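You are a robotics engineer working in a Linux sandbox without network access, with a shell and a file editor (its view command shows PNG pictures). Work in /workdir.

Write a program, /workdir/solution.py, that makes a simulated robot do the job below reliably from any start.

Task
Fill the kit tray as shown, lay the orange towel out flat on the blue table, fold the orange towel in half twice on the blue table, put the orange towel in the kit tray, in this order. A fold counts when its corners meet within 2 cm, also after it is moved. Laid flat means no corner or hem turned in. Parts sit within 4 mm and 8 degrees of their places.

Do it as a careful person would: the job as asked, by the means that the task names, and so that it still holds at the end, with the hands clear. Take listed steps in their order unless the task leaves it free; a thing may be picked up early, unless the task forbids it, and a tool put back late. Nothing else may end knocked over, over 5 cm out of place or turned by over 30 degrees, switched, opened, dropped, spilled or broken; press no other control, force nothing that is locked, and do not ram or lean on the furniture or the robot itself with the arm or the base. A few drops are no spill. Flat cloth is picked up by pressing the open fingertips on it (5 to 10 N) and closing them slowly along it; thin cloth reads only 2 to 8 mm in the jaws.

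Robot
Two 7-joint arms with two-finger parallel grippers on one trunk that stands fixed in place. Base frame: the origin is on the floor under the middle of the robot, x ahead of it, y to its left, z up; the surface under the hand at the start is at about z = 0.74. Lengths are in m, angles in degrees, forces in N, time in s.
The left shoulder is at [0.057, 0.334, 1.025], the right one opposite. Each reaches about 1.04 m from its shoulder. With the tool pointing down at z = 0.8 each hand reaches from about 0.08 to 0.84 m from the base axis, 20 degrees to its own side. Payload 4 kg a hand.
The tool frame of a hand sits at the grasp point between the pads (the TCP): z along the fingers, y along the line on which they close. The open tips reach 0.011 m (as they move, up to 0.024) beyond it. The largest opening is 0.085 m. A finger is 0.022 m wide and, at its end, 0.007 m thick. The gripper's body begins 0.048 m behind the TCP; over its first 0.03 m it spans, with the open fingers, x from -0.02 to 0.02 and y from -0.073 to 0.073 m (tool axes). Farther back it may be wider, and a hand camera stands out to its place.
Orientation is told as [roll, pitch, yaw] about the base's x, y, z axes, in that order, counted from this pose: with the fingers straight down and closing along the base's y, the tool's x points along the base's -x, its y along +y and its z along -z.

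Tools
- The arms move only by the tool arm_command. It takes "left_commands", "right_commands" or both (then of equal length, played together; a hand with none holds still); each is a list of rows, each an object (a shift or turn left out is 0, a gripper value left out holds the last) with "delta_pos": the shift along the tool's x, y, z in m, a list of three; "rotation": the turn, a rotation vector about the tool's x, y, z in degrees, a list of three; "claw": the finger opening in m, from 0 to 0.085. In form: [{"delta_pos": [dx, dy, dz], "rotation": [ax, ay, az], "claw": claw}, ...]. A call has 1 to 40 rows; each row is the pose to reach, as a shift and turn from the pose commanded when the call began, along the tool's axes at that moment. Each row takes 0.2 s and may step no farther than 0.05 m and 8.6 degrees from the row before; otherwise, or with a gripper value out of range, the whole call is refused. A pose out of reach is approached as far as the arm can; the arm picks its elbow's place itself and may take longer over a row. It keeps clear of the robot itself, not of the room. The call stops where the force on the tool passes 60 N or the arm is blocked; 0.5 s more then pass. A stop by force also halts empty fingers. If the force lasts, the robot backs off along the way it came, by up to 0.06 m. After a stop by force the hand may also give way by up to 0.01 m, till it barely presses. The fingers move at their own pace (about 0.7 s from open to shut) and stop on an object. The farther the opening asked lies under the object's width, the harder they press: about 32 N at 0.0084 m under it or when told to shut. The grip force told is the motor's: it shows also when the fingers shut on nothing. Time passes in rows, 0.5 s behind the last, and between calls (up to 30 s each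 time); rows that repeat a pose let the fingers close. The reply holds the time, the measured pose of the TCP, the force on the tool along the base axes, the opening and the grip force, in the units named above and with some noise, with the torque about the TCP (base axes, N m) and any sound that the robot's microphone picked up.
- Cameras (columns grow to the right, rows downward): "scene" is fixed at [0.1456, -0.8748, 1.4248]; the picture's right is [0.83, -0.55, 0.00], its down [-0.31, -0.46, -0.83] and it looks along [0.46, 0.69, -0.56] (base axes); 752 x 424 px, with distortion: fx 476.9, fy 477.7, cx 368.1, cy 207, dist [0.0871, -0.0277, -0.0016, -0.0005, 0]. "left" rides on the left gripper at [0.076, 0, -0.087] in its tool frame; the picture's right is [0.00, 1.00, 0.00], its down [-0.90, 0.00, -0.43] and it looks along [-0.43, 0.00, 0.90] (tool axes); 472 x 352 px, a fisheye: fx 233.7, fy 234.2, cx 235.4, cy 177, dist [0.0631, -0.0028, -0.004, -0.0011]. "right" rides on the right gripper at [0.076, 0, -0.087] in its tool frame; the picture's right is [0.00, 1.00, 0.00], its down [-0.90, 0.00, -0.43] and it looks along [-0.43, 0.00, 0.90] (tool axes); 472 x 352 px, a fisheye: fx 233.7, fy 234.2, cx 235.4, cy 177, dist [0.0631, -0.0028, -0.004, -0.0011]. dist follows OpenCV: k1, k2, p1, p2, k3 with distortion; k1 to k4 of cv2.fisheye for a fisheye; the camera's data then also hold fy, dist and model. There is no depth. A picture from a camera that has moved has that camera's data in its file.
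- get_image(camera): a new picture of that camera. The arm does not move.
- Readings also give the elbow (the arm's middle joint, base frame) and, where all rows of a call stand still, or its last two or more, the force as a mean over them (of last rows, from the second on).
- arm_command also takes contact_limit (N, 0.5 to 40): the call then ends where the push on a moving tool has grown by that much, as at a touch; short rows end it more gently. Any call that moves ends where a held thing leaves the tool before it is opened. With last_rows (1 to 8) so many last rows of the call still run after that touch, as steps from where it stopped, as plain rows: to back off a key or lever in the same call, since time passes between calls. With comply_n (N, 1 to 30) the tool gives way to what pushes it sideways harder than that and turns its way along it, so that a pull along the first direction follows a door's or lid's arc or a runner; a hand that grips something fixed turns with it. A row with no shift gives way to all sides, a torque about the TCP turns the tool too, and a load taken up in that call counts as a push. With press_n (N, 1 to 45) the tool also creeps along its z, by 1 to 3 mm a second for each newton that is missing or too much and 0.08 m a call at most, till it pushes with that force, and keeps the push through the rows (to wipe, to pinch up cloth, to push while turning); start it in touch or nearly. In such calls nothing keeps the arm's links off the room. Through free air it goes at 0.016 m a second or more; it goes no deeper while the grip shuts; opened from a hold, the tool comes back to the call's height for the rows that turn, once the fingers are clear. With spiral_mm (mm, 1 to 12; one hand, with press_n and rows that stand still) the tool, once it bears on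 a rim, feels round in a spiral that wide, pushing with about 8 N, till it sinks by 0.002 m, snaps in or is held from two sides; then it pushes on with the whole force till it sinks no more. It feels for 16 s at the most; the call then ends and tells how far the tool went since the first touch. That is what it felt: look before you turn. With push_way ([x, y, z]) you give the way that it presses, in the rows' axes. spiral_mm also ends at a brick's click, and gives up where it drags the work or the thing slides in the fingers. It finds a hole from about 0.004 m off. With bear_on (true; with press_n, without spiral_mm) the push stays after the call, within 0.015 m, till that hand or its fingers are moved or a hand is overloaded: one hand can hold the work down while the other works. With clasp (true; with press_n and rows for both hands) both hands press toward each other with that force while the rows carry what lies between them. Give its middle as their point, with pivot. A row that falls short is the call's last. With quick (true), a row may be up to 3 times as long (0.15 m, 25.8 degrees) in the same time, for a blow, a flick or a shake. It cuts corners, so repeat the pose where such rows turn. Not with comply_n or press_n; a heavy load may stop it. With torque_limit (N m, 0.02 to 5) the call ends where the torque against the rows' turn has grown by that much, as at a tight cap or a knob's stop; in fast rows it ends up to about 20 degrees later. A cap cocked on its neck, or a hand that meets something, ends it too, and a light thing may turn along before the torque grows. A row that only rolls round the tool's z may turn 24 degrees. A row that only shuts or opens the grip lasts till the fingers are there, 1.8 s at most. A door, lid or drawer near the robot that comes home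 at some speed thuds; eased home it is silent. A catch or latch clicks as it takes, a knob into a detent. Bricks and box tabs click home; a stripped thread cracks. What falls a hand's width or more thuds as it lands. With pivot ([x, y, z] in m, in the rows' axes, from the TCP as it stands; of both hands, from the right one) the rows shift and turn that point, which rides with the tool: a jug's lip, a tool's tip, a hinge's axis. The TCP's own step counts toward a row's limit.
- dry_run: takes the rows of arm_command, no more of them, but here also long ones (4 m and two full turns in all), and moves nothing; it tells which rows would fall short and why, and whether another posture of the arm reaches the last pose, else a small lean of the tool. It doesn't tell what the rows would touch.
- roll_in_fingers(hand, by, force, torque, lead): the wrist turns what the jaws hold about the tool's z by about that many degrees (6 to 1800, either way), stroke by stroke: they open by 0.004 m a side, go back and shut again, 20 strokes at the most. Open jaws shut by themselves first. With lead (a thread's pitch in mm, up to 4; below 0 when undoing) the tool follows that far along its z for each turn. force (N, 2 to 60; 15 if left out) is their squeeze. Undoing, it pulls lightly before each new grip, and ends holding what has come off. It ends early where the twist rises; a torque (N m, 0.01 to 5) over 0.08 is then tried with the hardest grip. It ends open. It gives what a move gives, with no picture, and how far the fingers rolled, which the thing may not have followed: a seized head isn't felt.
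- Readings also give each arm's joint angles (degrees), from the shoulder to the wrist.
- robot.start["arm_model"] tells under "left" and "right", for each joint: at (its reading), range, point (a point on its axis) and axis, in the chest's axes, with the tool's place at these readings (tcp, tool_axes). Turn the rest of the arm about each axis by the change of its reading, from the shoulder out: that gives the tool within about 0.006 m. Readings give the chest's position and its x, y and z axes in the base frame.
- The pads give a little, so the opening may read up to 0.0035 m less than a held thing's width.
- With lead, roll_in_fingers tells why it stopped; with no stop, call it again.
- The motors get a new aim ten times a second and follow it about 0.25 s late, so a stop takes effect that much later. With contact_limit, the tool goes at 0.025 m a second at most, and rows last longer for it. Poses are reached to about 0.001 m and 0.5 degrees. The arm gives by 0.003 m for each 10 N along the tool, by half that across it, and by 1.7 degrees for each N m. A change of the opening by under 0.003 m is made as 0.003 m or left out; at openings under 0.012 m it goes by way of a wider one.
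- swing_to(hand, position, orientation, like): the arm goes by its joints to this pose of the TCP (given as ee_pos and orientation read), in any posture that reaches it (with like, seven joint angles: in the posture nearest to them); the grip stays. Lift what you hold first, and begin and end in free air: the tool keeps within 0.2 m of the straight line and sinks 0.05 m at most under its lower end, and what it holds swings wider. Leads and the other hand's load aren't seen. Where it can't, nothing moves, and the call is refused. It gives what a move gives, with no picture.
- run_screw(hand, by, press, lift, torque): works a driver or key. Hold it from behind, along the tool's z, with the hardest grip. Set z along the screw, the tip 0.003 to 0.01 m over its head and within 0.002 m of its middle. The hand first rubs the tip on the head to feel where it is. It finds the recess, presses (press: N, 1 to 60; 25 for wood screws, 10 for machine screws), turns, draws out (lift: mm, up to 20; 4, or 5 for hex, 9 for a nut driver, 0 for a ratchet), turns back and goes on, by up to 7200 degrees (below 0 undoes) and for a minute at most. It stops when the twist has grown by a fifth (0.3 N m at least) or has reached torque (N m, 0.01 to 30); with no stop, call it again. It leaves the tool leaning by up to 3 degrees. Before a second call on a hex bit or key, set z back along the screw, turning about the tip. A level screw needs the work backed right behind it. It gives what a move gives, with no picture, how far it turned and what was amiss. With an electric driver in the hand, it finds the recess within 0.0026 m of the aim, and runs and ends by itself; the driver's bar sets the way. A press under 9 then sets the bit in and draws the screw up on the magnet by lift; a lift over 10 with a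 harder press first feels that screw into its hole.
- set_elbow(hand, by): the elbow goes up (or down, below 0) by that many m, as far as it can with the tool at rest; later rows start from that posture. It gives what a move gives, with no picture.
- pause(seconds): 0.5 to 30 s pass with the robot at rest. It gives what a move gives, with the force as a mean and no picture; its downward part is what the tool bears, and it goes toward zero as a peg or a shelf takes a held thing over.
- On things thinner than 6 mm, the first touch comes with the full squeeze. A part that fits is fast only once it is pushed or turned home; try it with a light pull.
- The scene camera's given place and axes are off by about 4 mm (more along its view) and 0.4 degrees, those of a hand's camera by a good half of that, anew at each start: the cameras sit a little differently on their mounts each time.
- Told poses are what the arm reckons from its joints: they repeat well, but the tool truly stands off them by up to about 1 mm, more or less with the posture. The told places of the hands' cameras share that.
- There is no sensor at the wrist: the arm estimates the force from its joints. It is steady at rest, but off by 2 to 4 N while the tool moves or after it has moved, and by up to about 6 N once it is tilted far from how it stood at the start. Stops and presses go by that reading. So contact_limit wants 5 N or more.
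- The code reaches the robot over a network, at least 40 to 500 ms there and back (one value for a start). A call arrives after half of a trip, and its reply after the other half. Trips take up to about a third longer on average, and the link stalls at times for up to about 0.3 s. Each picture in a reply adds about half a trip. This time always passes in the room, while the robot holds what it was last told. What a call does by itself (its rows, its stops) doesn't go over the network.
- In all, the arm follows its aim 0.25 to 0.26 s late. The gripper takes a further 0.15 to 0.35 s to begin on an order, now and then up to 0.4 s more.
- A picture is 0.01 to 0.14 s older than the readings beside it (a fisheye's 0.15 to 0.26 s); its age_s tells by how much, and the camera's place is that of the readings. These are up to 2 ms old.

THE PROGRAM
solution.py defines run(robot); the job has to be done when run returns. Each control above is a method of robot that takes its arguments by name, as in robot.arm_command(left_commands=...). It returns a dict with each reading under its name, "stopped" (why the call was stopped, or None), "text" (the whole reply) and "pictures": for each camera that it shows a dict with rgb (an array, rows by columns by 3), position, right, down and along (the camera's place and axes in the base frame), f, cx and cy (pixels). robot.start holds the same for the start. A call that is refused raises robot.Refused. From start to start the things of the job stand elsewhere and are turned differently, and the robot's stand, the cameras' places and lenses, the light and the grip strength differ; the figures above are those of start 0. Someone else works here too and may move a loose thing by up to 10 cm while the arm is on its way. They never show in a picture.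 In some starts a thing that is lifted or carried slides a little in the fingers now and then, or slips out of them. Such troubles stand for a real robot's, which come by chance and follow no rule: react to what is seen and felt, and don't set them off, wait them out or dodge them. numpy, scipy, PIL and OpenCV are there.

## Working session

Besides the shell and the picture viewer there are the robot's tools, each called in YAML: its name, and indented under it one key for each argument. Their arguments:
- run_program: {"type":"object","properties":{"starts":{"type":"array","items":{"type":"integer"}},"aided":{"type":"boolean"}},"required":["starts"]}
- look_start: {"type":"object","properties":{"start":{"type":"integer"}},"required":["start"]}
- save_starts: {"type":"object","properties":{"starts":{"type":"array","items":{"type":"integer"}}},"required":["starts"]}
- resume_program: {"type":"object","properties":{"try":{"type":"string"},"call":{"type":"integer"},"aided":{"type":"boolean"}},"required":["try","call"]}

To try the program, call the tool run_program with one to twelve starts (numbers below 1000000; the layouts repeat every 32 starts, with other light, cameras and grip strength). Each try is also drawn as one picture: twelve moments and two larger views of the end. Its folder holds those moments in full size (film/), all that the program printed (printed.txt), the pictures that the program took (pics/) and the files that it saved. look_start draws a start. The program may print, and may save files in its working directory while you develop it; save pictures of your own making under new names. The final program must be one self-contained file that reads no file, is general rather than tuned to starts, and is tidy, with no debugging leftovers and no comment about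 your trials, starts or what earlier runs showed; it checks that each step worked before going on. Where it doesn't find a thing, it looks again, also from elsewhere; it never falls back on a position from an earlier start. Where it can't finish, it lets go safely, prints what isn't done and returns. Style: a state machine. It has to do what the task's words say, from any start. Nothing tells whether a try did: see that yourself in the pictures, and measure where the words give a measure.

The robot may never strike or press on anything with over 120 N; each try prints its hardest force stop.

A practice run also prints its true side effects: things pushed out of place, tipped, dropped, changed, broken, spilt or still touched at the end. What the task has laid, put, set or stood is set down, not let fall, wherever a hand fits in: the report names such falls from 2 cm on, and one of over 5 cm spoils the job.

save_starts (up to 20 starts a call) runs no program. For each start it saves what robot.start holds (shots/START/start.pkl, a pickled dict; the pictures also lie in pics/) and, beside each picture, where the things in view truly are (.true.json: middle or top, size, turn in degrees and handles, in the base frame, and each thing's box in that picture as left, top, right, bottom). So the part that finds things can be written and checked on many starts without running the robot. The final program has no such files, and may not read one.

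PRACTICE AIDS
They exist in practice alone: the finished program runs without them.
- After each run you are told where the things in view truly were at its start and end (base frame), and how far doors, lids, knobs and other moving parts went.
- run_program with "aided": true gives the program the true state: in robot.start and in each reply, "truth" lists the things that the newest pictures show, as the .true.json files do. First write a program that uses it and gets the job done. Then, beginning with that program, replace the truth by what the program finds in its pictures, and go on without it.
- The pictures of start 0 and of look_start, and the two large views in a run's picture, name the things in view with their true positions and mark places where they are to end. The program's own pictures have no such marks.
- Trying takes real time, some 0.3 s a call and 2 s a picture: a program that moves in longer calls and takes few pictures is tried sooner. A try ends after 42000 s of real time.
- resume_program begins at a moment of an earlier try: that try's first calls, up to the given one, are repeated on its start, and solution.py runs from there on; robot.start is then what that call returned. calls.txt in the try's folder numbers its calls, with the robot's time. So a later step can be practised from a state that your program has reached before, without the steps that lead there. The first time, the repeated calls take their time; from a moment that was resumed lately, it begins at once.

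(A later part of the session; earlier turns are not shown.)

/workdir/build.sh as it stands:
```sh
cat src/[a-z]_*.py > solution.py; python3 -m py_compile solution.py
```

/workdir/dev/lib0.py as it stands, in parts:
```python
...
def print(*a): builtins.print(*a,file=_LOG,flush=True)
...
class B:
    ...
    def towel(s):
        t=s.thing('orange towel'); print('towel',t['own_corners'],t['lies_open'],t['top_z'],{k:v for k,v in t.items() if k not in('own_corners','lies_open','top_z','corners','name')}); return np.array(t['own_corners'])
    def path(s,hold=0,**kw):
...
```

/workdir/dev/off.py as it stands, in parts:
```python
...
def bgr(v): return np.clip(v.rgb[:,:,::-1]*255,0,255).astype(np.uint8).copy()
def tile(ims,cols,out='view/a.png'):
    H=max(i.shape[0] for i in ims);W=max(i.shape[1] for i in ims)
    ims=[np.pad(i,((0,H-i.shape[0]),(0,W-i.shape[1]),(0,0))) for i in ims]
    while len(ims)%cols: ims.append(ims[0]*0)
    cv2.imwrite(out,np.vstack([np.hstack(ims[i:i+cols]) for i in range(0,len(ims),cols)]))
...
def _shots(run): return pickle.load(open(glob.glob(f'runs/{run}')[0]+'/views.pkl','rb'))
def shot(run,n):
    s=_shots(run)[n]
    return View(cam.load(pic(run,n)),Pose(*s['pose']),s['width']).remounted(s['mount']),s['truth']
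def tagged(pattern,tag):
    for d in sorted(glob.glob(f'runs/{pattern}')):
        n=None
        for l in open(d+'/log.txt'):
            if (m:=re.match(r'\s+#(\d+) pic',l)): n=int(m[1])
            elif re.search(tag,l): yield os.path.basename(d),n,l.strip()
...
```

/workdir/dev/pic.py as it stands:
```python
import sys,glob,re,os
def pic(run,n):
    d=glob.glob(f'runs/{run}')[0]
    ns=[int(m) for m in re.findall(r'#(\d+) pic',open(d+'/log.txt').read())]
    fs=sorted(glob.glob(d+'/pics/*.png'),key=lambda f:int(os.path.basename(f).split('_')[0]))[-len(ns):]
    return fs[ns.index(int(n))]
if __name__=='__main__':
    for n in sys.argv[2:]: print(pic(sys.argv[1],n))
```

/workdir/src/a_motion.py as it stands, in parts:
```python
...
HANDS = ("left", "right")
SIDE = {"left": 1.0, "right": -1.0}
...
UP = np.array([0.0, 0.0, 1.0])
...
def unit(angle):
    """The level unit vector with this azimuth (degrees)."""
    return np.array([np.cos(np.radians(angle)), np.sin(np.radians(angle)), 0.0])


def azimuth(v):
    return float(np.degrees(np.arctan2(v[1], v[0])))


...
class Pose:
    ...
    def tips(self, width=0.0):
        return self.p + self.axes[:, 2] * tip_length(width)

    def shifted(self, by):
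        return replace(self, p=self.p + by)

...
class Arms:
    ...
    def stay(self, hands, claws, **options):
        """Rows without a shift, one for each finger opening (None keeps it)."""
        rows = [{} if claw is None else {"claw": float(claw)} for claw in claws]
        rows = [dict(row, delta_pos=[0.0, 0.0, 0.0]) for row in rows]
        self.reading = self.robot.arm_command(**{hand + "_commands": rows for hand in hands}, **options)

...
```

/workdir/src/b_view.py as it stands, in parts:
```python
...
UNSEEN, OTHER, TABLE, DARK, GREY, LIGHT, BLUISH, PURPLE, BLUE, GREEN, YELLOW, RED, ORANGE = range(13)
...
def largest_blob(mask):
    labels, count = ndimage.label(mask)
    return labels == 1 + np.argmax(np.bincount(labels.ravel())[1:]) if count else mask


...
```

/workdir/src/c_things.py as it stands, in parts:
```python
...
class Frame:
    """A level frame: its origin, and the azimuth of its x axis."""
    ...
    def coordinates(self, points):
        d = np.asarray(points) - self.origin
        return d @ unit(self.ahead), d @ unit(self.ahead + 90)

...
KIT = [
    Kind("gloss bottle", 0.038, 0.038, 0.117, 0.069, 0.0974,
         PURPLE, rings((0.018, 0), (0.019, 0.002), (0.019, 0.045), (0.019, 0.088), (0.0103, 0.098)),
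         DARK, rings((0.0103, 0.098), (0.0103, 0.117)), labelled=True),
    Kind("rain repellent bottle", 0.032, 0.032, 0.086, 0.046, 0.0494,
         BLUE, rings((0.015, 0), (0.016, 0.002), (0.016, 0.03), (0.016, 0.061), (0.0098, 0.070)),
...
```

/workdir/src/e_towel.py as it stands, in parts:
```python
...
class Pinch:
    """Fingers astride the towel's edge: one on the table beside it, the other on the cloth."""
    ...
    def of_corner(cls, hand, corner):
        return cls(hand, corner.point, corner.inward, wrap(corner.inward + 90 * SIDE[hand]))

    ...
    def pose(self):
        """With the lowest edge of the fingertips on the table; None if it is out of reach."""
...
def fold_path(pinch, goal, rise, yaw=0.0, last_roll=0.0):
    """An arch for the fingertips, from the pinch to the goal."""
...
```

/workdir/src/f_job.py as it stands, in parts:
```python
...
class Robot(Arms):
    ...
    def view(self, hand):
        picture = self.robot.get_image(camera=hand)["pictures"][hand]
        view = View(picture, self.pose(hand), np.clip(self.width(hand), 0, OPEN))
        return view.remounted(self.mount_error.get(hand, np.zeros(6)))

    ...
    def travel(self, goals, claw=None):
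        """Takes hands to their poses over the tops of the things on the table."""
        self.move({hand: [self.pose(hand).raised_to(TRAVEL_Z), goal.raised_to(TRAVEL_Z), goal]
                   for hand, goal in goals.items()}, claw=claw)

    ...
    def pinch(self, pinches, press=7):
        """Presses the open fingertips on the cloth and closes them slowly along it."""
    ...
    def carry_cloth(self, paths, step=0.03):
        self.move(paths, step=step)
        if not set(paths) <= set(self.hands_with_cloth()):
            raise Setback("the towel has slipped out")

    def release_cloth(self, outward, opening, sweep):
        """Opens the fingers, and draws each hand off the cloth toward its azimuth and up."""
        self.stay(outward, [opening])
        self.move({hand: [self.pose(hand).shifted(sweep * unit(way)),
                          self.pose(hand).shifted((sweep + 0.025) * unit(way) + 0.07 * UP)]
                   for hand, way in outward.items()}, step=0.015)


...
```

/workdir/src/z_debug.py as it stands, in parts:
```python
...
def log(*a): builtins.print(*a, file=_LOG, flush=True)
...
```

```bash
cd /workdir && sed -n '/STATE fold_once/,$p' runs/027_start31/log.txt | cut -c1-250 | head -42; cat dev/tv.py
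```

```text
STATE fold_once
   #280 602.7 l [0.7408, 0.1854, 0.7884] [3.1, 6.0, 139.8] F [-0.7, 0.1, -1.4] w 0.0497 0.0 q [11, 65, 4, 45, -11, 67, 35]  
   #280 602.7 r [0.7514, -0.1445, 0.7887] [-2.9, 6.0, -135.0] F [-2.0, -0.2, 0.6] w 0.0499 0.0 q [5, 72, -32, 35, 26, 74, 24]  
   #281 604.3 l [0.7389, 0.1844, 0.7666] [3.2, 5.9, 139.3] F [-1.6, -0.3, -1.3] w 0.0497 0.1 q [11, 66, 4, 46, -11, 64, 36] {'contact_limit': 12} 
   #281 604.3 r [0.7509, -0.1451, 0.7668] [-2.9, 6.0, -135.0] F [-1.1, -0.8, 0.4] w 0.0499 0.0 q [5, 73, -31, 36, 26, 71, 24] {'contact_limit': 12} 
   #282 605.8 l [0.7408, 0.1838, 0.7634] [3.0, 6.0, 139.4] F [-3.7, 2.0, 6.8] w 0.0504 0.6 q [11, 67, 4, 46, -11, 64, 36] {'press_n': 7} 
   #282 605.8 r [0.752, -0.1445, 0.7635] [-2.9, 6.1, -135.0] F [-2.0, -2.3, 6.6] w 0.0499 1.1 q [5, 74, -31, 36, 26, 71, 24] {'press_n': 7} 
   #283 613.6 l [0.7412, 0.1764, 0.7675] [3.4, 6.4, 139.1] F [-1.9, -5.9, 7.5] w 0.0036 9.0 q [11, 67, 4, 45, -11, 65, 36] {'press_n': 7} 
   #283 613.6 r [0.751, -0.1376, 0.7676] [-3.7, 6.6, -134.9] F [-2.5, 4.7, 7.4] w 0.0044 31.9 q [5, 74, -32, 35, 25, 71, 24] {'press_n': 7} 
GRIP [0.0036, 0.0044]
   #284 618.7 l [0.4267, 0.1666, 0.7741] [0.3, -0.1, 49.5] F [0.6, 1.0, 5.4] w 0.0023 31.9 q [15, 38, -13, 114, 16, 30, 91]  
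   #284 618.7 r [0.4375, -0.1333, 0.7742] [-0.5, -0.3, -44.9] F [-0.9, -0.6, 1.7] w 0.0039 31.6 q [-1, 49, -44, 108, 49, 45, 64]  
   #285 620.8 l [0.4263, 0.1664, 0.7738] [0.3, 0.1, 49.4] F [-2.1, -0.3, -0.8] w 0.0601 0.1 q [15, 38, -13, 114, 16, 30, 92]  
   #285 620.8 r [0.4377, -0.1332, 0.7737] [-0.6, -0.5, -45.2] F [-1.2, 0.4, 1.7] w 0.0601 0.0 q [0, 48, -44, 108, 49, 45, 63]  
   #286 622.8 l [0.4066, 0.1834, 0.8424] [0.5, -0.5, 49.4] F [0.2, -0.1, -3.2] w 0.0601 0.1 q [11, 28, -17, 116, 13, 39, 94]  
   #286 622.8 r [0.4209, -0.1511, 0.8442] [-0.6, -0.5, -45.2] F [-1.4, -1.6, 0.7] w 0.0601 0.0 q [-7, 40, -51, 110, 41, 51, 69]  
STATE fold_again
   #287 629.4 l [0.3655, 0.7769, 1.0393] [0.1, 14.8, -124.8] F [-1.7, -1.7, -0.7] w 0.0601 0.1 q [-34, 24, 33, 83, -17, 63, 14]  
   #288 633.2 r [0.4571, -0.0292, 0.9693] [0.3, 12.1, -131.6] F [-0.4, -1.2, 1.9] w 0.0848 0.0 q [11, 26, -35, 95, 17, 52, -3]  
   #289 634.1 r [0.4572, -0.0294, 0.9693] [0.3, 12.2, -131.5] F [-0.4, -1.2, 2.0] w 0.0848 0.1 q [11, 26, -35, 95, 17, 52, -3]  
   #290 pic right
   #291 637.0 r [0.4391, 0.0187, 0.9691] [-0.2, 11.9, 173.5] F [-1.3, -1.1, 0.8] w 0.0848 0.1 q [38, 28, -16, 87, 20, 61, -67]  
   #292 637.8 r [0.4391, 0.0188, 0.9692] [-0.2, 11.9, 173.6] F [-1.4, -1.1, 0.8] w 0.0848 0.0 q [38, 28, -16, 87, 20, 61, -67]  
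   #293 pic right
TABLE 0.37747387851557346 0.0012021461099221487 0.1824700184990462 0.0
TOWEL2 area 0.49 size 357 180 L (-1 -2) R (20 8) top 26
   #294 641.6 r [0.4872, -0.1506, 0.7906] [-8.8, -0.4, -177.8] F [-1.1, -0.5, 1.1] w 0.0549 0.0 q [3, 42, -21, 104, 9, 34, -24]  
   #295 643.3 r [0.488, -0.1505, 0.7681] [-8.9, 0.1, -177.7] F [-0.6, -0.8, 1.3] w 0.0549 0.0 q [4, 44, -20, 105, 10, 30, -24] {'contact_limit': 12} 
   #296 644.7 r [0.4883, -0.15, 0.7646] [-8.5, 0.2, -177.8] F [-1.9, -1.8, 9.1] w 0.0556 2.0 q [4, 44, -19, 105, 10, 30, -25] {'press_n': 10} 
   #297 648.2 r [0.4895, -0.1478, 0.7675] [-9.6, 0.6, -177.5] F [-3.1, 1.1, 10.1] w 0.012 27.4 q [3, 44, -20, 105, 10, 30, -24] {'press_n': 10} 
GRIP [0.012]
   #298 653.2 r [0.4791, 0.1284, 0.7817] [25.9, -0.4, -177.7] F [-2.4, -2.0, 2.1] w 0.0112 25.5 q [54, 79, -3, 19, 18, 103, -52]  
   #299 654.8 r [0.4789, 0.1283, 0.782] [25.8, -0.5, -177.8] F [-2.6, -2.3, 1.5] w 0.0705 0.0 q [54, 79, -3, 19, 18, 103, -52]  
   #300 661.4 r [0.4783, 0.1479, 0.8361] [24.2, 0.8, -177.4] F [-1.7, -1.2, 0.3] w 0.0705 0.1 q [58, 82, 114, 2, -97, 117, -48]  ['right hand out of reach, approached as far as the arm can: row 6 (row 6: joint 4, 6 at its end (1 is at the shoulder); 
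STATE stow_towel
   #301 663.7 r [0.4774, 0.1459, 0.86] [23.9, 0.9, -177.3] F [-1.2, -1.1, 0.6] w 0.0853 0.1 q [58, 80, 103, 2, -86, 118, -48]  ['right hand out of reach, approached as far as the arm can: row 1 (row 1: joint 4, 6 at its end (1 is at the shoulder); sh
SETBACK a move ended early (out of reach)
STATE recover
   #302 664.5 l [0.3655, 0.7766, 1.0392] [0.1, 14.8, -124.9] F [-1.6, -0.1, -2.2] w 0.0601 0.0 q [-34, 24, 33, 83, -17, 63, 14]  
   #303 665.4 r [0.4774, 0.1459, 0.8601] [23.9, 0.9, -177.3] F [-1.0, -1.3, 0.7] w 0.0853 0.0 q [58, 80, 103, 2, -86, 118, -48]  ['right hand out of reach, approached as far as the arm can: row 1 (row 1: joint 4, 6 at its end (1 is at the shoulder); 
   #304 666.2 r [0.4775, 0.1459, 0.8601] [23.9, 0.9, -177.3] F [-1.1, -1.2, 0.7] w 0.0853 0.1 q [58, 80, 103, 2, -86, 118, -48]  ['right hand out of reach, approached as far as the arm can: row 1 (row 1: joint 4, 6 at its end (1 is at the shoulder); 
SETBACK a move ended early (out of reach)
# tv.py pattern[:i,j..] ... -> top views of the towel at each TOWEL line
exec(open('dev/off.py').read())
ims=[]; cell=float(os.environ.get('CELL',.002))
for arg in sys.argv[1:]:
    pat,_,idx=arg.partition(':')
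    for d in sorted(glob.glob('runs/'+pat)):
        L=list(tagged(os.path.basename(d),'^TOWEL'))
        for i in (map(int,idx.split(',')) if idx else range(len(L))):
            if i>=len(L): continue
            run,n,l=L[i]; ns=sorted(_shots(run)); v,T=shot(run,n); v0,_=shot(run,ns[ns.index(n)-1])
            m=re.search(r'TABLE (\S+) (\S+) (\S+) (\S+)',open(d+'/log.txt').read())
            if m: tb=Frame(np.array([float(m[1]),float(m[2]),0]),float(m[3])); lane=float(m[4])
            else: c=np.array(T['blue table_top']['top']); tb=Frame(np.array([c[0]-.364,0,0]),0); lane=max(0,c[1]+.105)
            x,y=np.mgrid[.46:-.04:-cell,lane+.3:lane-.3:-cell]; g=tb.point(x,y,.743)
            im=np.where((v.labels_at(g)==UNSEEN)[...,None],v0.sample(bgr(v0),g),v.sample(bgr(v),g))
            for j,c in enumerate(T['orange towel']['own_corners'] if T else []):
                a,b=tb.coordinates(c); cv2.circle(im,(int((lane+.3-b)/cell),int((.46-a)/cell)),3,(0,255,0),-1)
            cv2.putText(im,'%s:%d'%(run,i),(2,12),0,.45,(0,0,0)); ims.append(im)
tile(ims,min(len(ims),int(os.environ.get('COLS',5))))
```

```bash
cd /workdir && rm -f view/a.png; CELL=0.0013 COLS=4 python3 dev/tv.py 027_start10:2,8 027_start16:2,7 027_start20:2,3 027_start24:2,3 027_start3:2,3 027_start31:2 027_start7:2
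```

```text
(no output)
```

View /workdir/view/a.png

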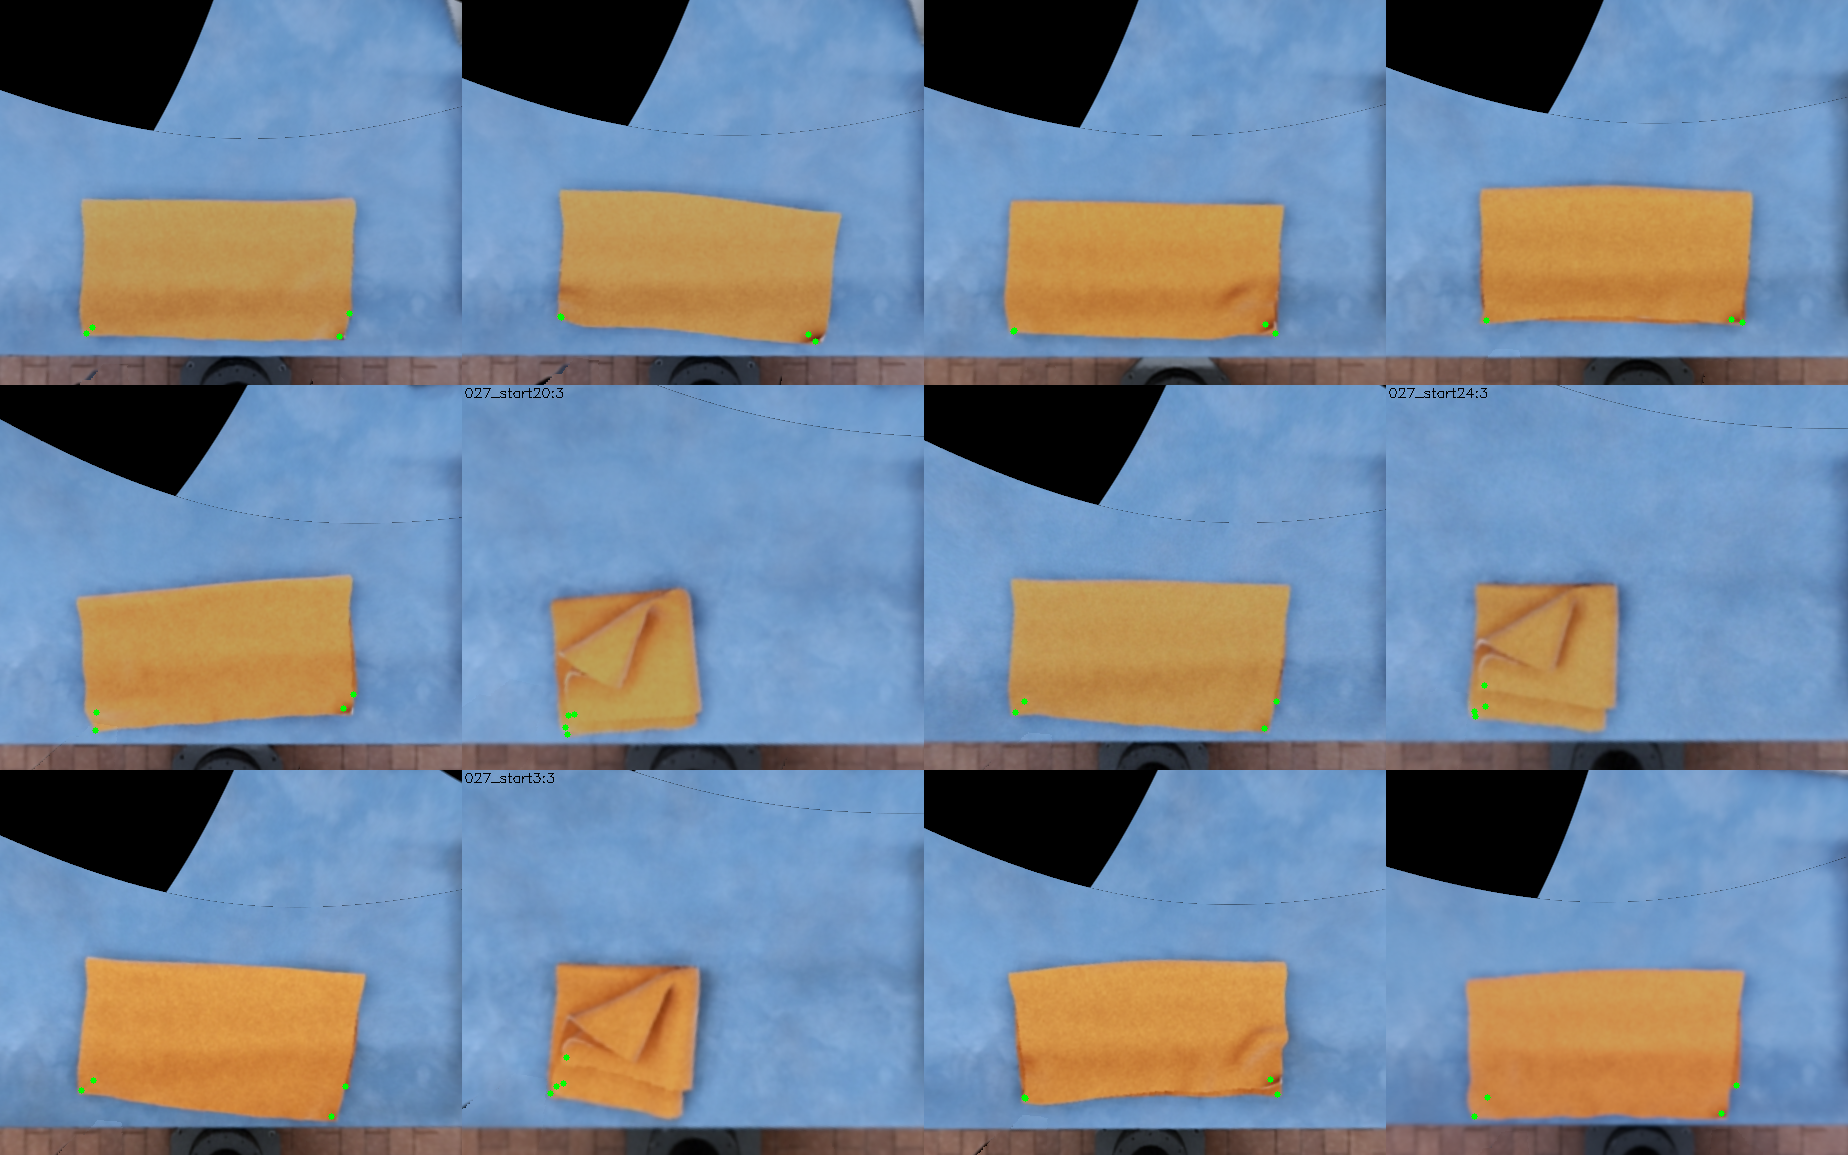

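```bash
cd /workdir && cat dev/off.py | head -60; cat > dev/f1.py <<'E'
exec(open('dev/off.py').read())
for d in sorted(glob.glob('runs/'+sys.argv[1])):
    run=os.path.basename(d); L=list(tagged(run,'^TOWEL')); txt=open(d+'/log.txt').read()
    m=re.search(r'TABLE (\S+) (\S+) (\S+) (\S+)',txt); tb=Frame(np.array([float(m[1]),float(m[2]),0]),float(m[3])); lane=float(m[4])
    for (_,n0,l0),(_,n1,l1) in zip(L,L[1:]):
        if not l1.startswith('TOWEL2'): continue
        c0,c1=(np.array(_shots(run)[n]['truth']['orange towel']['own_corners']) for n in (n0,n1))
        o=np.argsort([(azimuth(p-c0.mean(0))-90)%360 for p in c0]); c0,c1=c0[o],c1[o]
        rel=[np.array(eval(re.search(r'#%d \S+ %s (\[.*?\])'%(n0+5,h),txt)[1])) for h in 'lr']
        pin=[np.array(eval(re.search(r'#%d \S+ %s (\[.*?\])'%(n0+4,h),txt)[1])) for h in 'lr']
        f=lambda v: '(%3.0f %3.0f)'%tuple(v[:2]*1e3)
        print(run[4:],'near depth',np.int32(tb.coordinates(c0[:2])[0]*1e3),'bottom moved',f(c1[0]-c0[0]),f(c1[1]-c0[1]),'top-oldnear',f(c1[3]-c0[0]),f(c1[2]-c0[1]),'top-rel',f(c1[3]-rel[0]),f(c1[2]-rel[1]),'z',np.int32((c1[[3,2],2]-.74)*1e3),'far-pin',f(c0[3]-pin[0]),f(c0[2]-pin[1]))
E
python3 dev/f1.py "027_*"
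```

```text
import sys,glob,json,re,pickle,os
sys.path.insert(0,'dev')
for _f in sorted(glob.glob('src/[a-y]_*.py')): exec(compile(open(_f).read(),_f,'exec'))
import cam; from data import frames
np.set_printoptions(precision=4,suppress=True,linewidth=200)
def state(f,k):
    h=f[:-4].split('_')[-1]; last=None
    for l in open(os.path.dirname(f)+'/../log.txt'):
        m=re.match(r'\s+#(\d+) [\d.]+ (\w) (\[.*?\]) (\[.*?\]) F .*? w ([-\d.]+)',l)
        if m and int(m[1])<k and m[2]==h[0]: last=m
    y,r,t=Rotation.from_euler('xyz',eval(last[4]),degrees=True).as_euler('ZXY',degrees=True)
    return Pose(np.array(eval(last[3])),wrap(y-180),t,-r),float(last[5])
def view(f,k): return View(cam.load(f),*state(f,k))
PAL=np.uint8([[0,0,0],[255,0,255],[230,190,150],[70,70,70],[255,255,255],[200,0,130],[255,0,0],[0,170,0],[0,255,255],[0,0,255],[0,140,255]])
def bgr(v): return np.clip(v.rgb[:,:,::-1]*255,0,255).astype(np.uint8).copy()
def tile(ims,cols,out='view/a.png'):
    H=max(i.shape[0] for i in ims);W=max(i.shape[1] for i in ims)
    ims=[np.pad(i,((0,H-i.shape[0]),(0,W-i.shape[1]),(0,0))) for i in ims]
    while len(ims)%cols: ims.append(ims[0]*0)
    cv2.imwrite(out,np.vstack([np.hstack(ims[i:i+cols]) for i in range(0,len(ims),cols)]))
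from pic import pic
PAL=np.uint8([[0,0,0],[255,0,255],[230,190,150],[50,50,50],[130,130,130],[255,255,255],[255,160,160],[200,0,130],[255,0,0],[0,170,0],[0,255,255],[0,0,255],[0,140,255]])
@lru_cache
def _shots(run): return pickle.load(open(glob.glob(f'runs/{run}')[0]+'/views.pkl','rb'))
def shot(run,n):
    s=_shots(run)[n]
    return View(cam.load(pic(run,n)),Pose(*s['pose']),s['width']).remounted(s['mount']),s['truth']
def tagged(pattern,tag):
    for d in sorted(glob.glob(f'runs/{pattern}')):
        n=None
        for l in open(d+'/log.txt'):
            if (m:=re.match(r'\s+#(\d+) pic',l)): n=int(m[1])
            elif re.search(tag,l): yield os.path.basename(d),n,l.strip()
def true_part(k,T):
    t=T[k.name]; return Part(k,np.array(t['centre']),np.eye(3)).moved(0,0,0,t['yaw'])
def draw_part(im,v,part,z=1,col=(0,255,0)):
    for s in (part.kind.body,part.kind.cap):
        cv2.polylines(im,[cv2.convexHull(np.int32(((v.project(part.place(s))+.5)*z-.5)*16))],True,col,1,cv2.LINE_AA,4)
start10 near depth [18 37] bottom moved ( 16   5) ( 15   5) top-oldnear (  8  14) (-15  18) top-rel (-16  21) (-32 -20) z [ 8 12] far-pin (  8  17) ( 11 -14)
start10 near depth [26 26] bottom moved ( 21   0) (-11   4) top-oldnear ( 22   1) ( -1  14) top-rel (  0   6) (-23 -14) z [10 32] far-pin (  7  18) (  9 -14)
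start16 near depth [24 18] bottom moved (  6   9) (  8   1) top-oldnear (  5  10) ( 20  13) top-rel (-17  15) ( -2 -14) z [ 9 27] far-pin (  6  15) (  7 -20)
start16 near depth [34 35] bottom moved (  9  -2) (  5  -1) top-oldnear (  9  -2) ( 10  13) top-rel (-15   5) (-14 -16) z [17 26] far-pin (  3  16) (  8 -17)
start16 near depth [36 39] bottom moved ( 23   8) (  2   1) top-oldnear ( 11  14) (-21  22) top-rel (-12  21) (-45  -8) z [ 8 15] far-pin (  2  16) (  7 -16)
start20 near depth [28 40] bottom moved (  6   2) ( 18   2) top-oldnear (-17   4) ( -1  16) top-rel (-38   8) (-21 -10) z [ 4 22] far-pin (  9  18) ( 10 -17)
start20 near depth [25 28] bottom moved ( 11  -3) ( 20   1) top-oldnear (  5  10) (  3  19) top-rel (-18  16) (-20  -8) z [16 22] far-pin ( 11  16) (  9 -16)
start24 near depth [28 29] bottom moved ( 19  -1) ( 20   6) top-oldnear (  5  11) (-16  22) top-rel (-16  15) (-40  -6) z [ 9 13] far-pin (  8  15) ( 11 -16)
start24 near depth [33 29] bottom moved (  1  -4) ( 25   2) top-oldnear (  9   1) ( -8  17) top-rel (-13   6) (-28  -5) z [25 12] far-pin ( 10  17) (  8 -15)
start26 near depth [25 27] bottom moved (  2  -1) (  9   6) top-oldnear ( -1   3) ( 15  15) top-rel (-27   9) (-10 -19) z [11 26] far-pin (  4  17) ( 10 -13)
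start26 near depth [32  2] bottom moved (  1   2) ( 14   1) top-oldnear ( -3   6) ( 10  14) top-rel (-26  20) (-18 -14) z [12 26] far-pin (  5  17) (  6 -17)
start3 near depth [35 30] bottom moved ( 20  -5) ( 19   2) top-oldnear (  7  11) (-21  20) top-rel (-12  15) (-43  -7) z [ 8 11] far-pin ( 10  18) ( 11 -14)
start3 near depth [37  2] bottom moved (-17   2) ( 26   0) top-oldnear (  6   5) (  4  26) top-rel (-15  13) (-23   6) z [19 11] far-pin ( 12  16) (  9 -13)
start31 near depth [30 41] bottom moved (  4  -3) ( -3   2) top-oldnear (  3  -5) ( 17  11) top-rel (-17   2) ( -2 -16) z [11 26] far-pin (  7  16) (  9 -19)
start7 near depth [29 30] bottom moved (  5  -5) ( 20  10) top-oldnear (-20  12) (-17  29) top-rel (-41  16) (-41   0) z [ 3 14] far-pin (  9  16) ( 11 -18)
start7 near depth [31 28] bottom moved ( 22  -1) ( 17   6) top-oldnear (  0   2) (-11   5) top-rel (-19   7) (-36 -21) z [ 6 11] far-pin (  8  14) ( 10 -18)
start7 near depth [28 23] bottom moved ( 27   2) ( 10   9) top-oldnear (  3   9) (-13  19) top-rel (-19  12) (-37  -9) z [ 3 14] far-pin (  9  17) (  7 -17)
start7 near depth [34 28] bottom moved ( 25   8) ( 10   8) top-oldnear ( -1   8) (  5  16) top-rel (-21  13) (-18 -11) z [ 3 19] far-pin ( 11  16) (  9 -17)
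```

```bash
cd /workdir && rm -f view/a.png; cat > dev/crop.py <<'E'
# crop.py run:idx ... -> zoomed crops around the towel in the last picture before each TOWEL line
exec(open('dev/off.py').read())
ims=[]; Z=float(os.environ.get('Z',2))
for arg in sys.argv[1:]:
    run,_,idx=arg.partition(':')
    L=list(tagged(run,os.environ.get('TAG','^TOWEL')))
    for i in map(int,idx.split(',')):
        ns=sorted(_shots(run)); n=ns[ns.index(L[i][1])-int(os.environ.get('BACK',0))]
        v,T=shot(run,n); m=largest_blob(v.labels==ORANGE); r,c=np.nonzero(m)
        im=bgr(v)[max(r.min()-10,0):r.max()+10,max(c.min()-10,0):c.max()+10]
        ims.append(cv2.resize(im,None,fx=Z,fy=Z,interpolation=cv2.INTER_CUBIC))
tile(ims,min(len(ims),int(os.environ.get('COLS',3))))
E
BACK=1 Z=2 COLS=2 python3 dev/crop.py 027_start31:2 027_start16:2,7 027_start3:2
```

```text
(no output)
```

View /workdir/view/a.png

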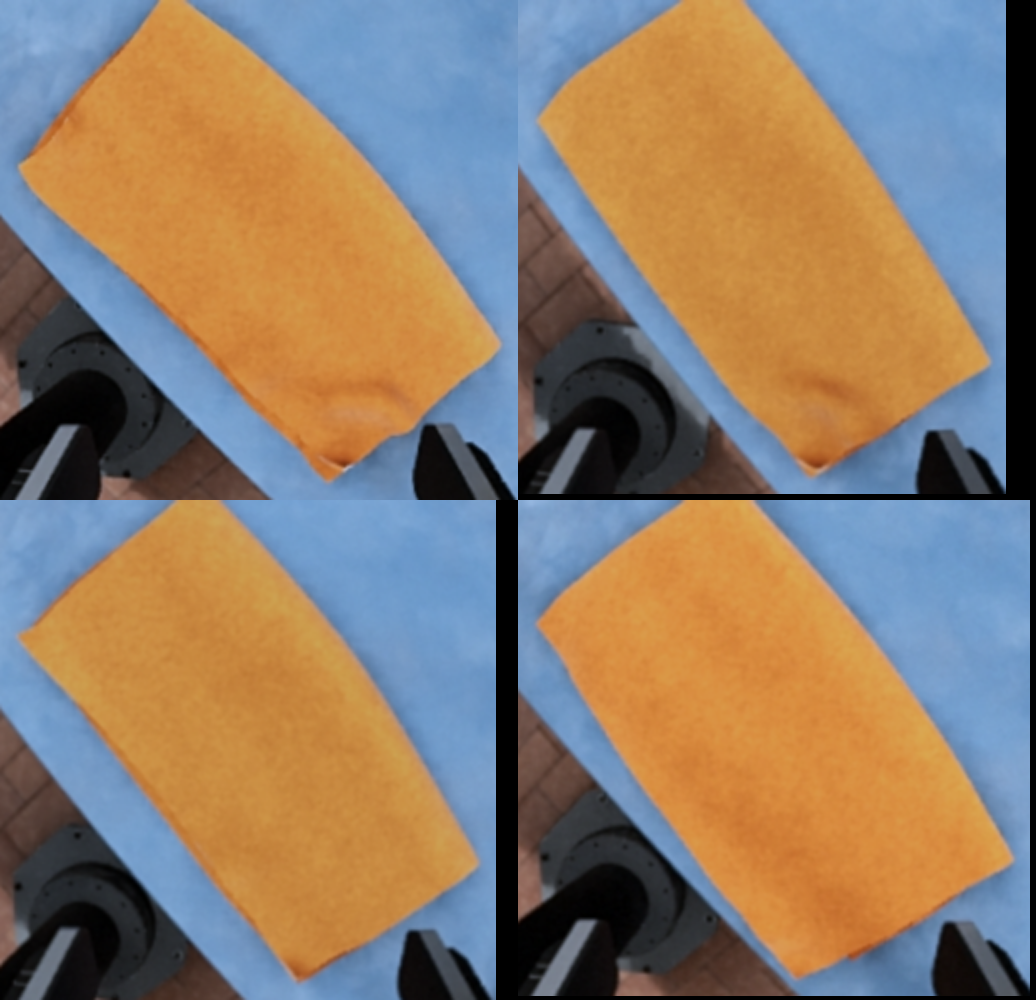

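```bash
cd /workdir && cat > src/z_trial.py <<'E'
class Trial(Job):
    def survey(s):
        s.filled = list(KIT); return s.inspect_towel
    def snap(s, tag, hands=HANDS):
        s.robot.stay(hands, [None])
        for h in hands: s.robot.view(h)
        s.robot.robot.get_image(camera='scene')
        c = np.array(s.robot.robot.truth['orange towel']['own_corners'])[s.order]
        log('SNAP', tag, *[np.int32((p - [0, 0, .74]) * 1e3) for p in c], 'tips', *[np.int32((s.robot.pose(h).tips() - [0, 0, .74]) * 1e3) for h in hands])
    def fold_once(self):
        robot = self.robot
        near_left, near_right, far_right, far_left = self.towel.outermost
        leftward = azimuth(near_left.point - near_right.point)
        pinches = [Pinch.of_corner("left", far_left), Pinch.of_corner("right", far_right)]
        robot.travel({pinch.hand: pinch.pose.shifted(0.025 * UP) for pinch in pinches}, claw=.05)
        self.snap('before')
        robot.pinch(pinches)
        self.snap('pinched')
        outward = {"left": leftward + 45, "right": leftward + 135}
        goals = {hand: corner.point - self.SHORT1 * unit(outward[hand]) + self.SKEW * unit(leftward) + 0.016 * UP
                 for hand, corner in zip(HANDS, (near_left, near_right))}
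        paths = {pinch.hand: list(fold_path(pinch, goals[pinch.hand], 0.12, -90 * SIDE[pinch.hand])) for pinch in pinches}
        for a, b in ((0, 6), (6, 18), (18, 22)):
            robot.carry_cloth({h: p[a:b] for h, p in paths.items()})
            self.snap('arch%d' % b)
        robot.stay(HANDS, [.06])
        self.snap('open')
        robot.release_cloth(outward, 0.06, self.SWEEP1)
        self.snap('away')
E
sh build.sh; for s in 31 3 24 7; do echo $s $(grep -m1 -A1 "STATE fold_once" runs/027_start$s/log.txt | grep -o '#[0-9]*'); done
```

```text
31 #280
3 #215
24 #252
7 #278
```

resume_program:
  try: "027_start3"
  call: 214
  aided: true

```text
start 3: the program ran to its end; ended at 573 s after 62 calls; force stops 0; side effects: none; picture: runs/028_start3/film.png
truly, at the start (base frame, m): gloss bottle middle [0.447, 0.126, 0.798], turned 71.0 degrees; rain repellent bottle middle [0.419, 0.006, 0.783], turned 79.0 degrees; scent vial middle [0.717, 0.179, 0.773], turned -66.0 degrees; wax pot middle [0.499, 0.312, 0.764], turned 93.0 degrees; applicator block middle [0.456, 0.218, 0.766], turned -31.0 degrees; orange towel middle [0.59, 0.073, 0.76], its own corners [[0.64, 0.145, 0.743], [0.676, 0.006, 0.746], [0.58, -0.06, 0.743], [0.502, 0.189, 0.743]], 35% lying open; blue table top [0.744, -0.11, 0.74], turned -90.0 degrees; kit tray top [0.545, -0.445, 0.744], turned -90.0 degrees
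truly, at the end (base frame, m): gloss bottle middle [0.701, -0.35, 0.806], turned 26.0 degrees; rain repellent bottle middle [0.702, -0.398, 0.791], turned -56.0 degrees; scent vial middle [0.701, -0.438, 0.781], turned -20.0 degrees; wax pot middle [0.701, -0.49, 0.772], turned 78.0 degrees; applicator block middle [0.7, -0.547, 0.774], turned -90.0 degrees; orange towel middle [0.494, 0.023, 0.746], its own corners [[0.413, 0.198, 0.746], [0.4, -0.127, 0.76], [0.427, -0.15, 0.746], [0.411, 0.181, 0.743]], 52% lying open; blue table top [0.744, -0.11, 0.74], turned -90.0 degrees; kit tray top [0.544, -0.446, 0.744], turned -90.0 degrees; kit tray middle [0.579, -0.446, 0.756], turned -90.0 degrees
```

resume_program:
  try: "027_start31"
  call: 279
  aided: true

```text
start 31: the program ran to its end; ended at 682 s after 62 calls; force stops 0; side effects: none; picture: runs/029_start31/film.png
truly, at the start (base frame, m): gloss bottle middle [0.482, 0.274, 0.798], turned -113.0 degrees; rain repellent bottle middle [0.544, 0.25, 0.783], turned -94.0 degrees; scent vial middle [0.67, 0.206, 0.773], turned 12.0 degrees; wax pot middle [0.44, 0.11, 0.764], turned -68.0 degrees; applicator block middle [0.566, 0.393, 0.766], turned 18.0 degrees; orange towel middle [0.643, -0.006, 0.76], its own corners [[0.689, 0.038, 0.743], [0.708, -0.099, 0.745], [0.626, -0.136, 0.757], [0.574, 0.157, 0.743]], 35% lying open; blue table top [0.744, -0.16, 0.74], turned -90.0 degrees; kit tray top [0.545, -0.495, 0.744], turned -90.0 degrees; kit tray middle [0.58, -0.495, 0.756], turned -90.0 degrees
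truly, at the end (base frame, m): gloss bottle middle [0.701, -0.397, 0.806], turned -145.0 degrees; rain repellent bottle middle [0.702, -0.444, 0.791], turned -49.0 degrees; scent vial middle [0.702, -0.486, 0.781], turned 178.0 degrees; wax pot middle [0.702, -0.537, 0.772], turned -173.0 degrees; applicator block middle [0.702, -0.593, 0.774], turned -90.0 degrees; orange towel middle [0.496, 0.013, 0.746], its own corners [[0.403, 0.176, 0.756], [0.416, -0.145, 0.763], [0.433, -0.166, 0.749], [0.41, 0.172, 0.746]], 51% lying open; blue table top [0.744, -0.16, 0.74], turned -90.0 degrees; kit tray middle [0.58, -0.494, 0.756], turned -90.0 degrees
```

```bash
cd /workdir; ls -lt --time-style=full-iso runs | head -4; grep -h -E "SNAP|GRIP|SETB" runs/028*/log.txt runs/029*/log.txt
```

```text
total 296
drwxr-xr-x 4 agent agent 4096 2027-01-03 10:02:12.889925160 +0000 029_start31
drwxr-xr-x 4 agent agent 4096 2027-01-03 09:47:25.941964992 +0000 028_start3
drwxr-xr-x 4 agent agent 4096 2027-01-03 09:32:14.078005943 +0000 027_start16
SNAP before [411 182   3] [ 404 -152    7] [ 746 -166    3] [751 180   9] tips [742 168  26] [ 736 -154   24]
GRIP [0.0029, 0.0036]
SNAP pinched [424 183   3] [ 420 -154    7] [ 738 -148    5] [745 159  16] tips [741 160   3] [ 736 -147    3]
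SNAP arch6 [424 183   3] [ 420 -154    7] [ 666 -145   94] [670 163 104] tips [668 166  92] [ 664 -145   93]
SNAP arch18 [417 184   3] [ 425 -152    7] [ 468 -131   79] [470 175  91] tips [472 179  79] [ 467 -133   77]
SNAP arch22 [411 177   3] [ 426 -146    5] [ 425 -117   18] [426 170  28] tips [430 173  15] [ 425 -119   16]
SNAP open [411 176   3] [ 427 -150    6] [ 400 -127   20] [434 148  37] tips [430 173  15] [ 425 -119   16]
SNAP away [411 181   3] [ 427 -150    6] [ 400 -127   20] [413 198   6] tips [412 191  85] [ 407 -137   86]
SNAP before [407 174   7] [ 419 -160   13] [ 760 -157    3] [748 192   4] tips [741 181  23] [ 752 -141   23]
GRIP [0.0044, 0.0047]
SNAP pinched [422 177   7] [ 432 -164   10] [ 750 -139    5] [742 173   3] tips [742 173   3] [ 751 -135    3]
SNAP arch6 [417 176   6] [ 436 -164   10] [ 680 -143   94] [670 178  91] tips [669 178  92] [ 680 -139   93]
SNAP arch18 [417 176   6] [ 435 -164   10] [ 482 -138   81] [470 169  78] tips [469 170  78] [ 479 -136   80]
SNAP arch22 [408 171   7] [ 433 -166    8] [ 439 -129   18] [427 160  15] tips [427 162  15] [ 436 -128   15]
SNAP open [411 171   6] [ 433 -166    9] [ 416 -145   23] [460 151  16] tips [427 162  14] [ 437 -128   16]
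SNAP away [410 172   6] [ 433 -166    9] [ 416 -145   23] [403 176  16] tips [409 179  85] [ 419 -146   85]
```

```bash
cd /workdir && rm -f view/a.png; cat > dev/snaps.py <<'E'
# snaps.py run... -> crops near the fingers for each SNAP line
exec(open('dev/off.py').read())
rows=[]; H=int(os.environ.get('H',2)); Z=float(os.environ.get('Z',1.2)); r0,r1,c0,c1=eval(os.environ.get('BOX','120,330,115,355'))
for run in sys.argv[1:]:
    ns=sorted(_shots(run)); L=list(tagged(run,'^SNAP '+os.environ.get('TAG','')))
    for k in range(H-1,-1,-1):
        for _,n,l in L:
            v,T=shot(run,ns[ns.index(n)-k]); im=cv2.resize(bgr(v)[r0:r1,c0:c1],None,fx=Z,fy=Z,interpolation=cv2.INTER_CUBIC)
            cv2.putText(im,l.split()[1],(2,12),0,.45,(0,0,0)); rows.append(im)
tile(rows,int(os.environ.get('COLS',len(L))))
E
Z=1.1 python3 dev/snaps.py 028_start3 029_start31
```

```text
Traceback (most recent call last):
  File "/workdir/dev/snaps.py", line 8, in <module>
    v,T=shot(run,ns[ns.index(n)-k]); im=cv2.resize(bgr(v)[r0:r1,c0:c1],None,fx=Z,fy=Z,interpolation=cv2.INTER_CUBIC)
                    ~~~~~~~~^^^
ValueError: 28 is not in list
```

View /workdir/view/a.png

```text
The path /workdir/view/a.png does not exist. Please provide a valid path.
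```

```bash
cd /workdir && sed -i "s/r'\\\\s+#(\\\\d+) pic',l/r'\\\\s+#(\\\\d+) pic [lr]',l/" dev/off.py && grep -n "pic \[lr" dev/off.py; Z=1.1 python3 dev/snaps.py 028_start3 029_start31
```

```text
32:            if (m:=re.match(r'\s+#(\d+) pic [lr]',l)): n=int(m[1])
```

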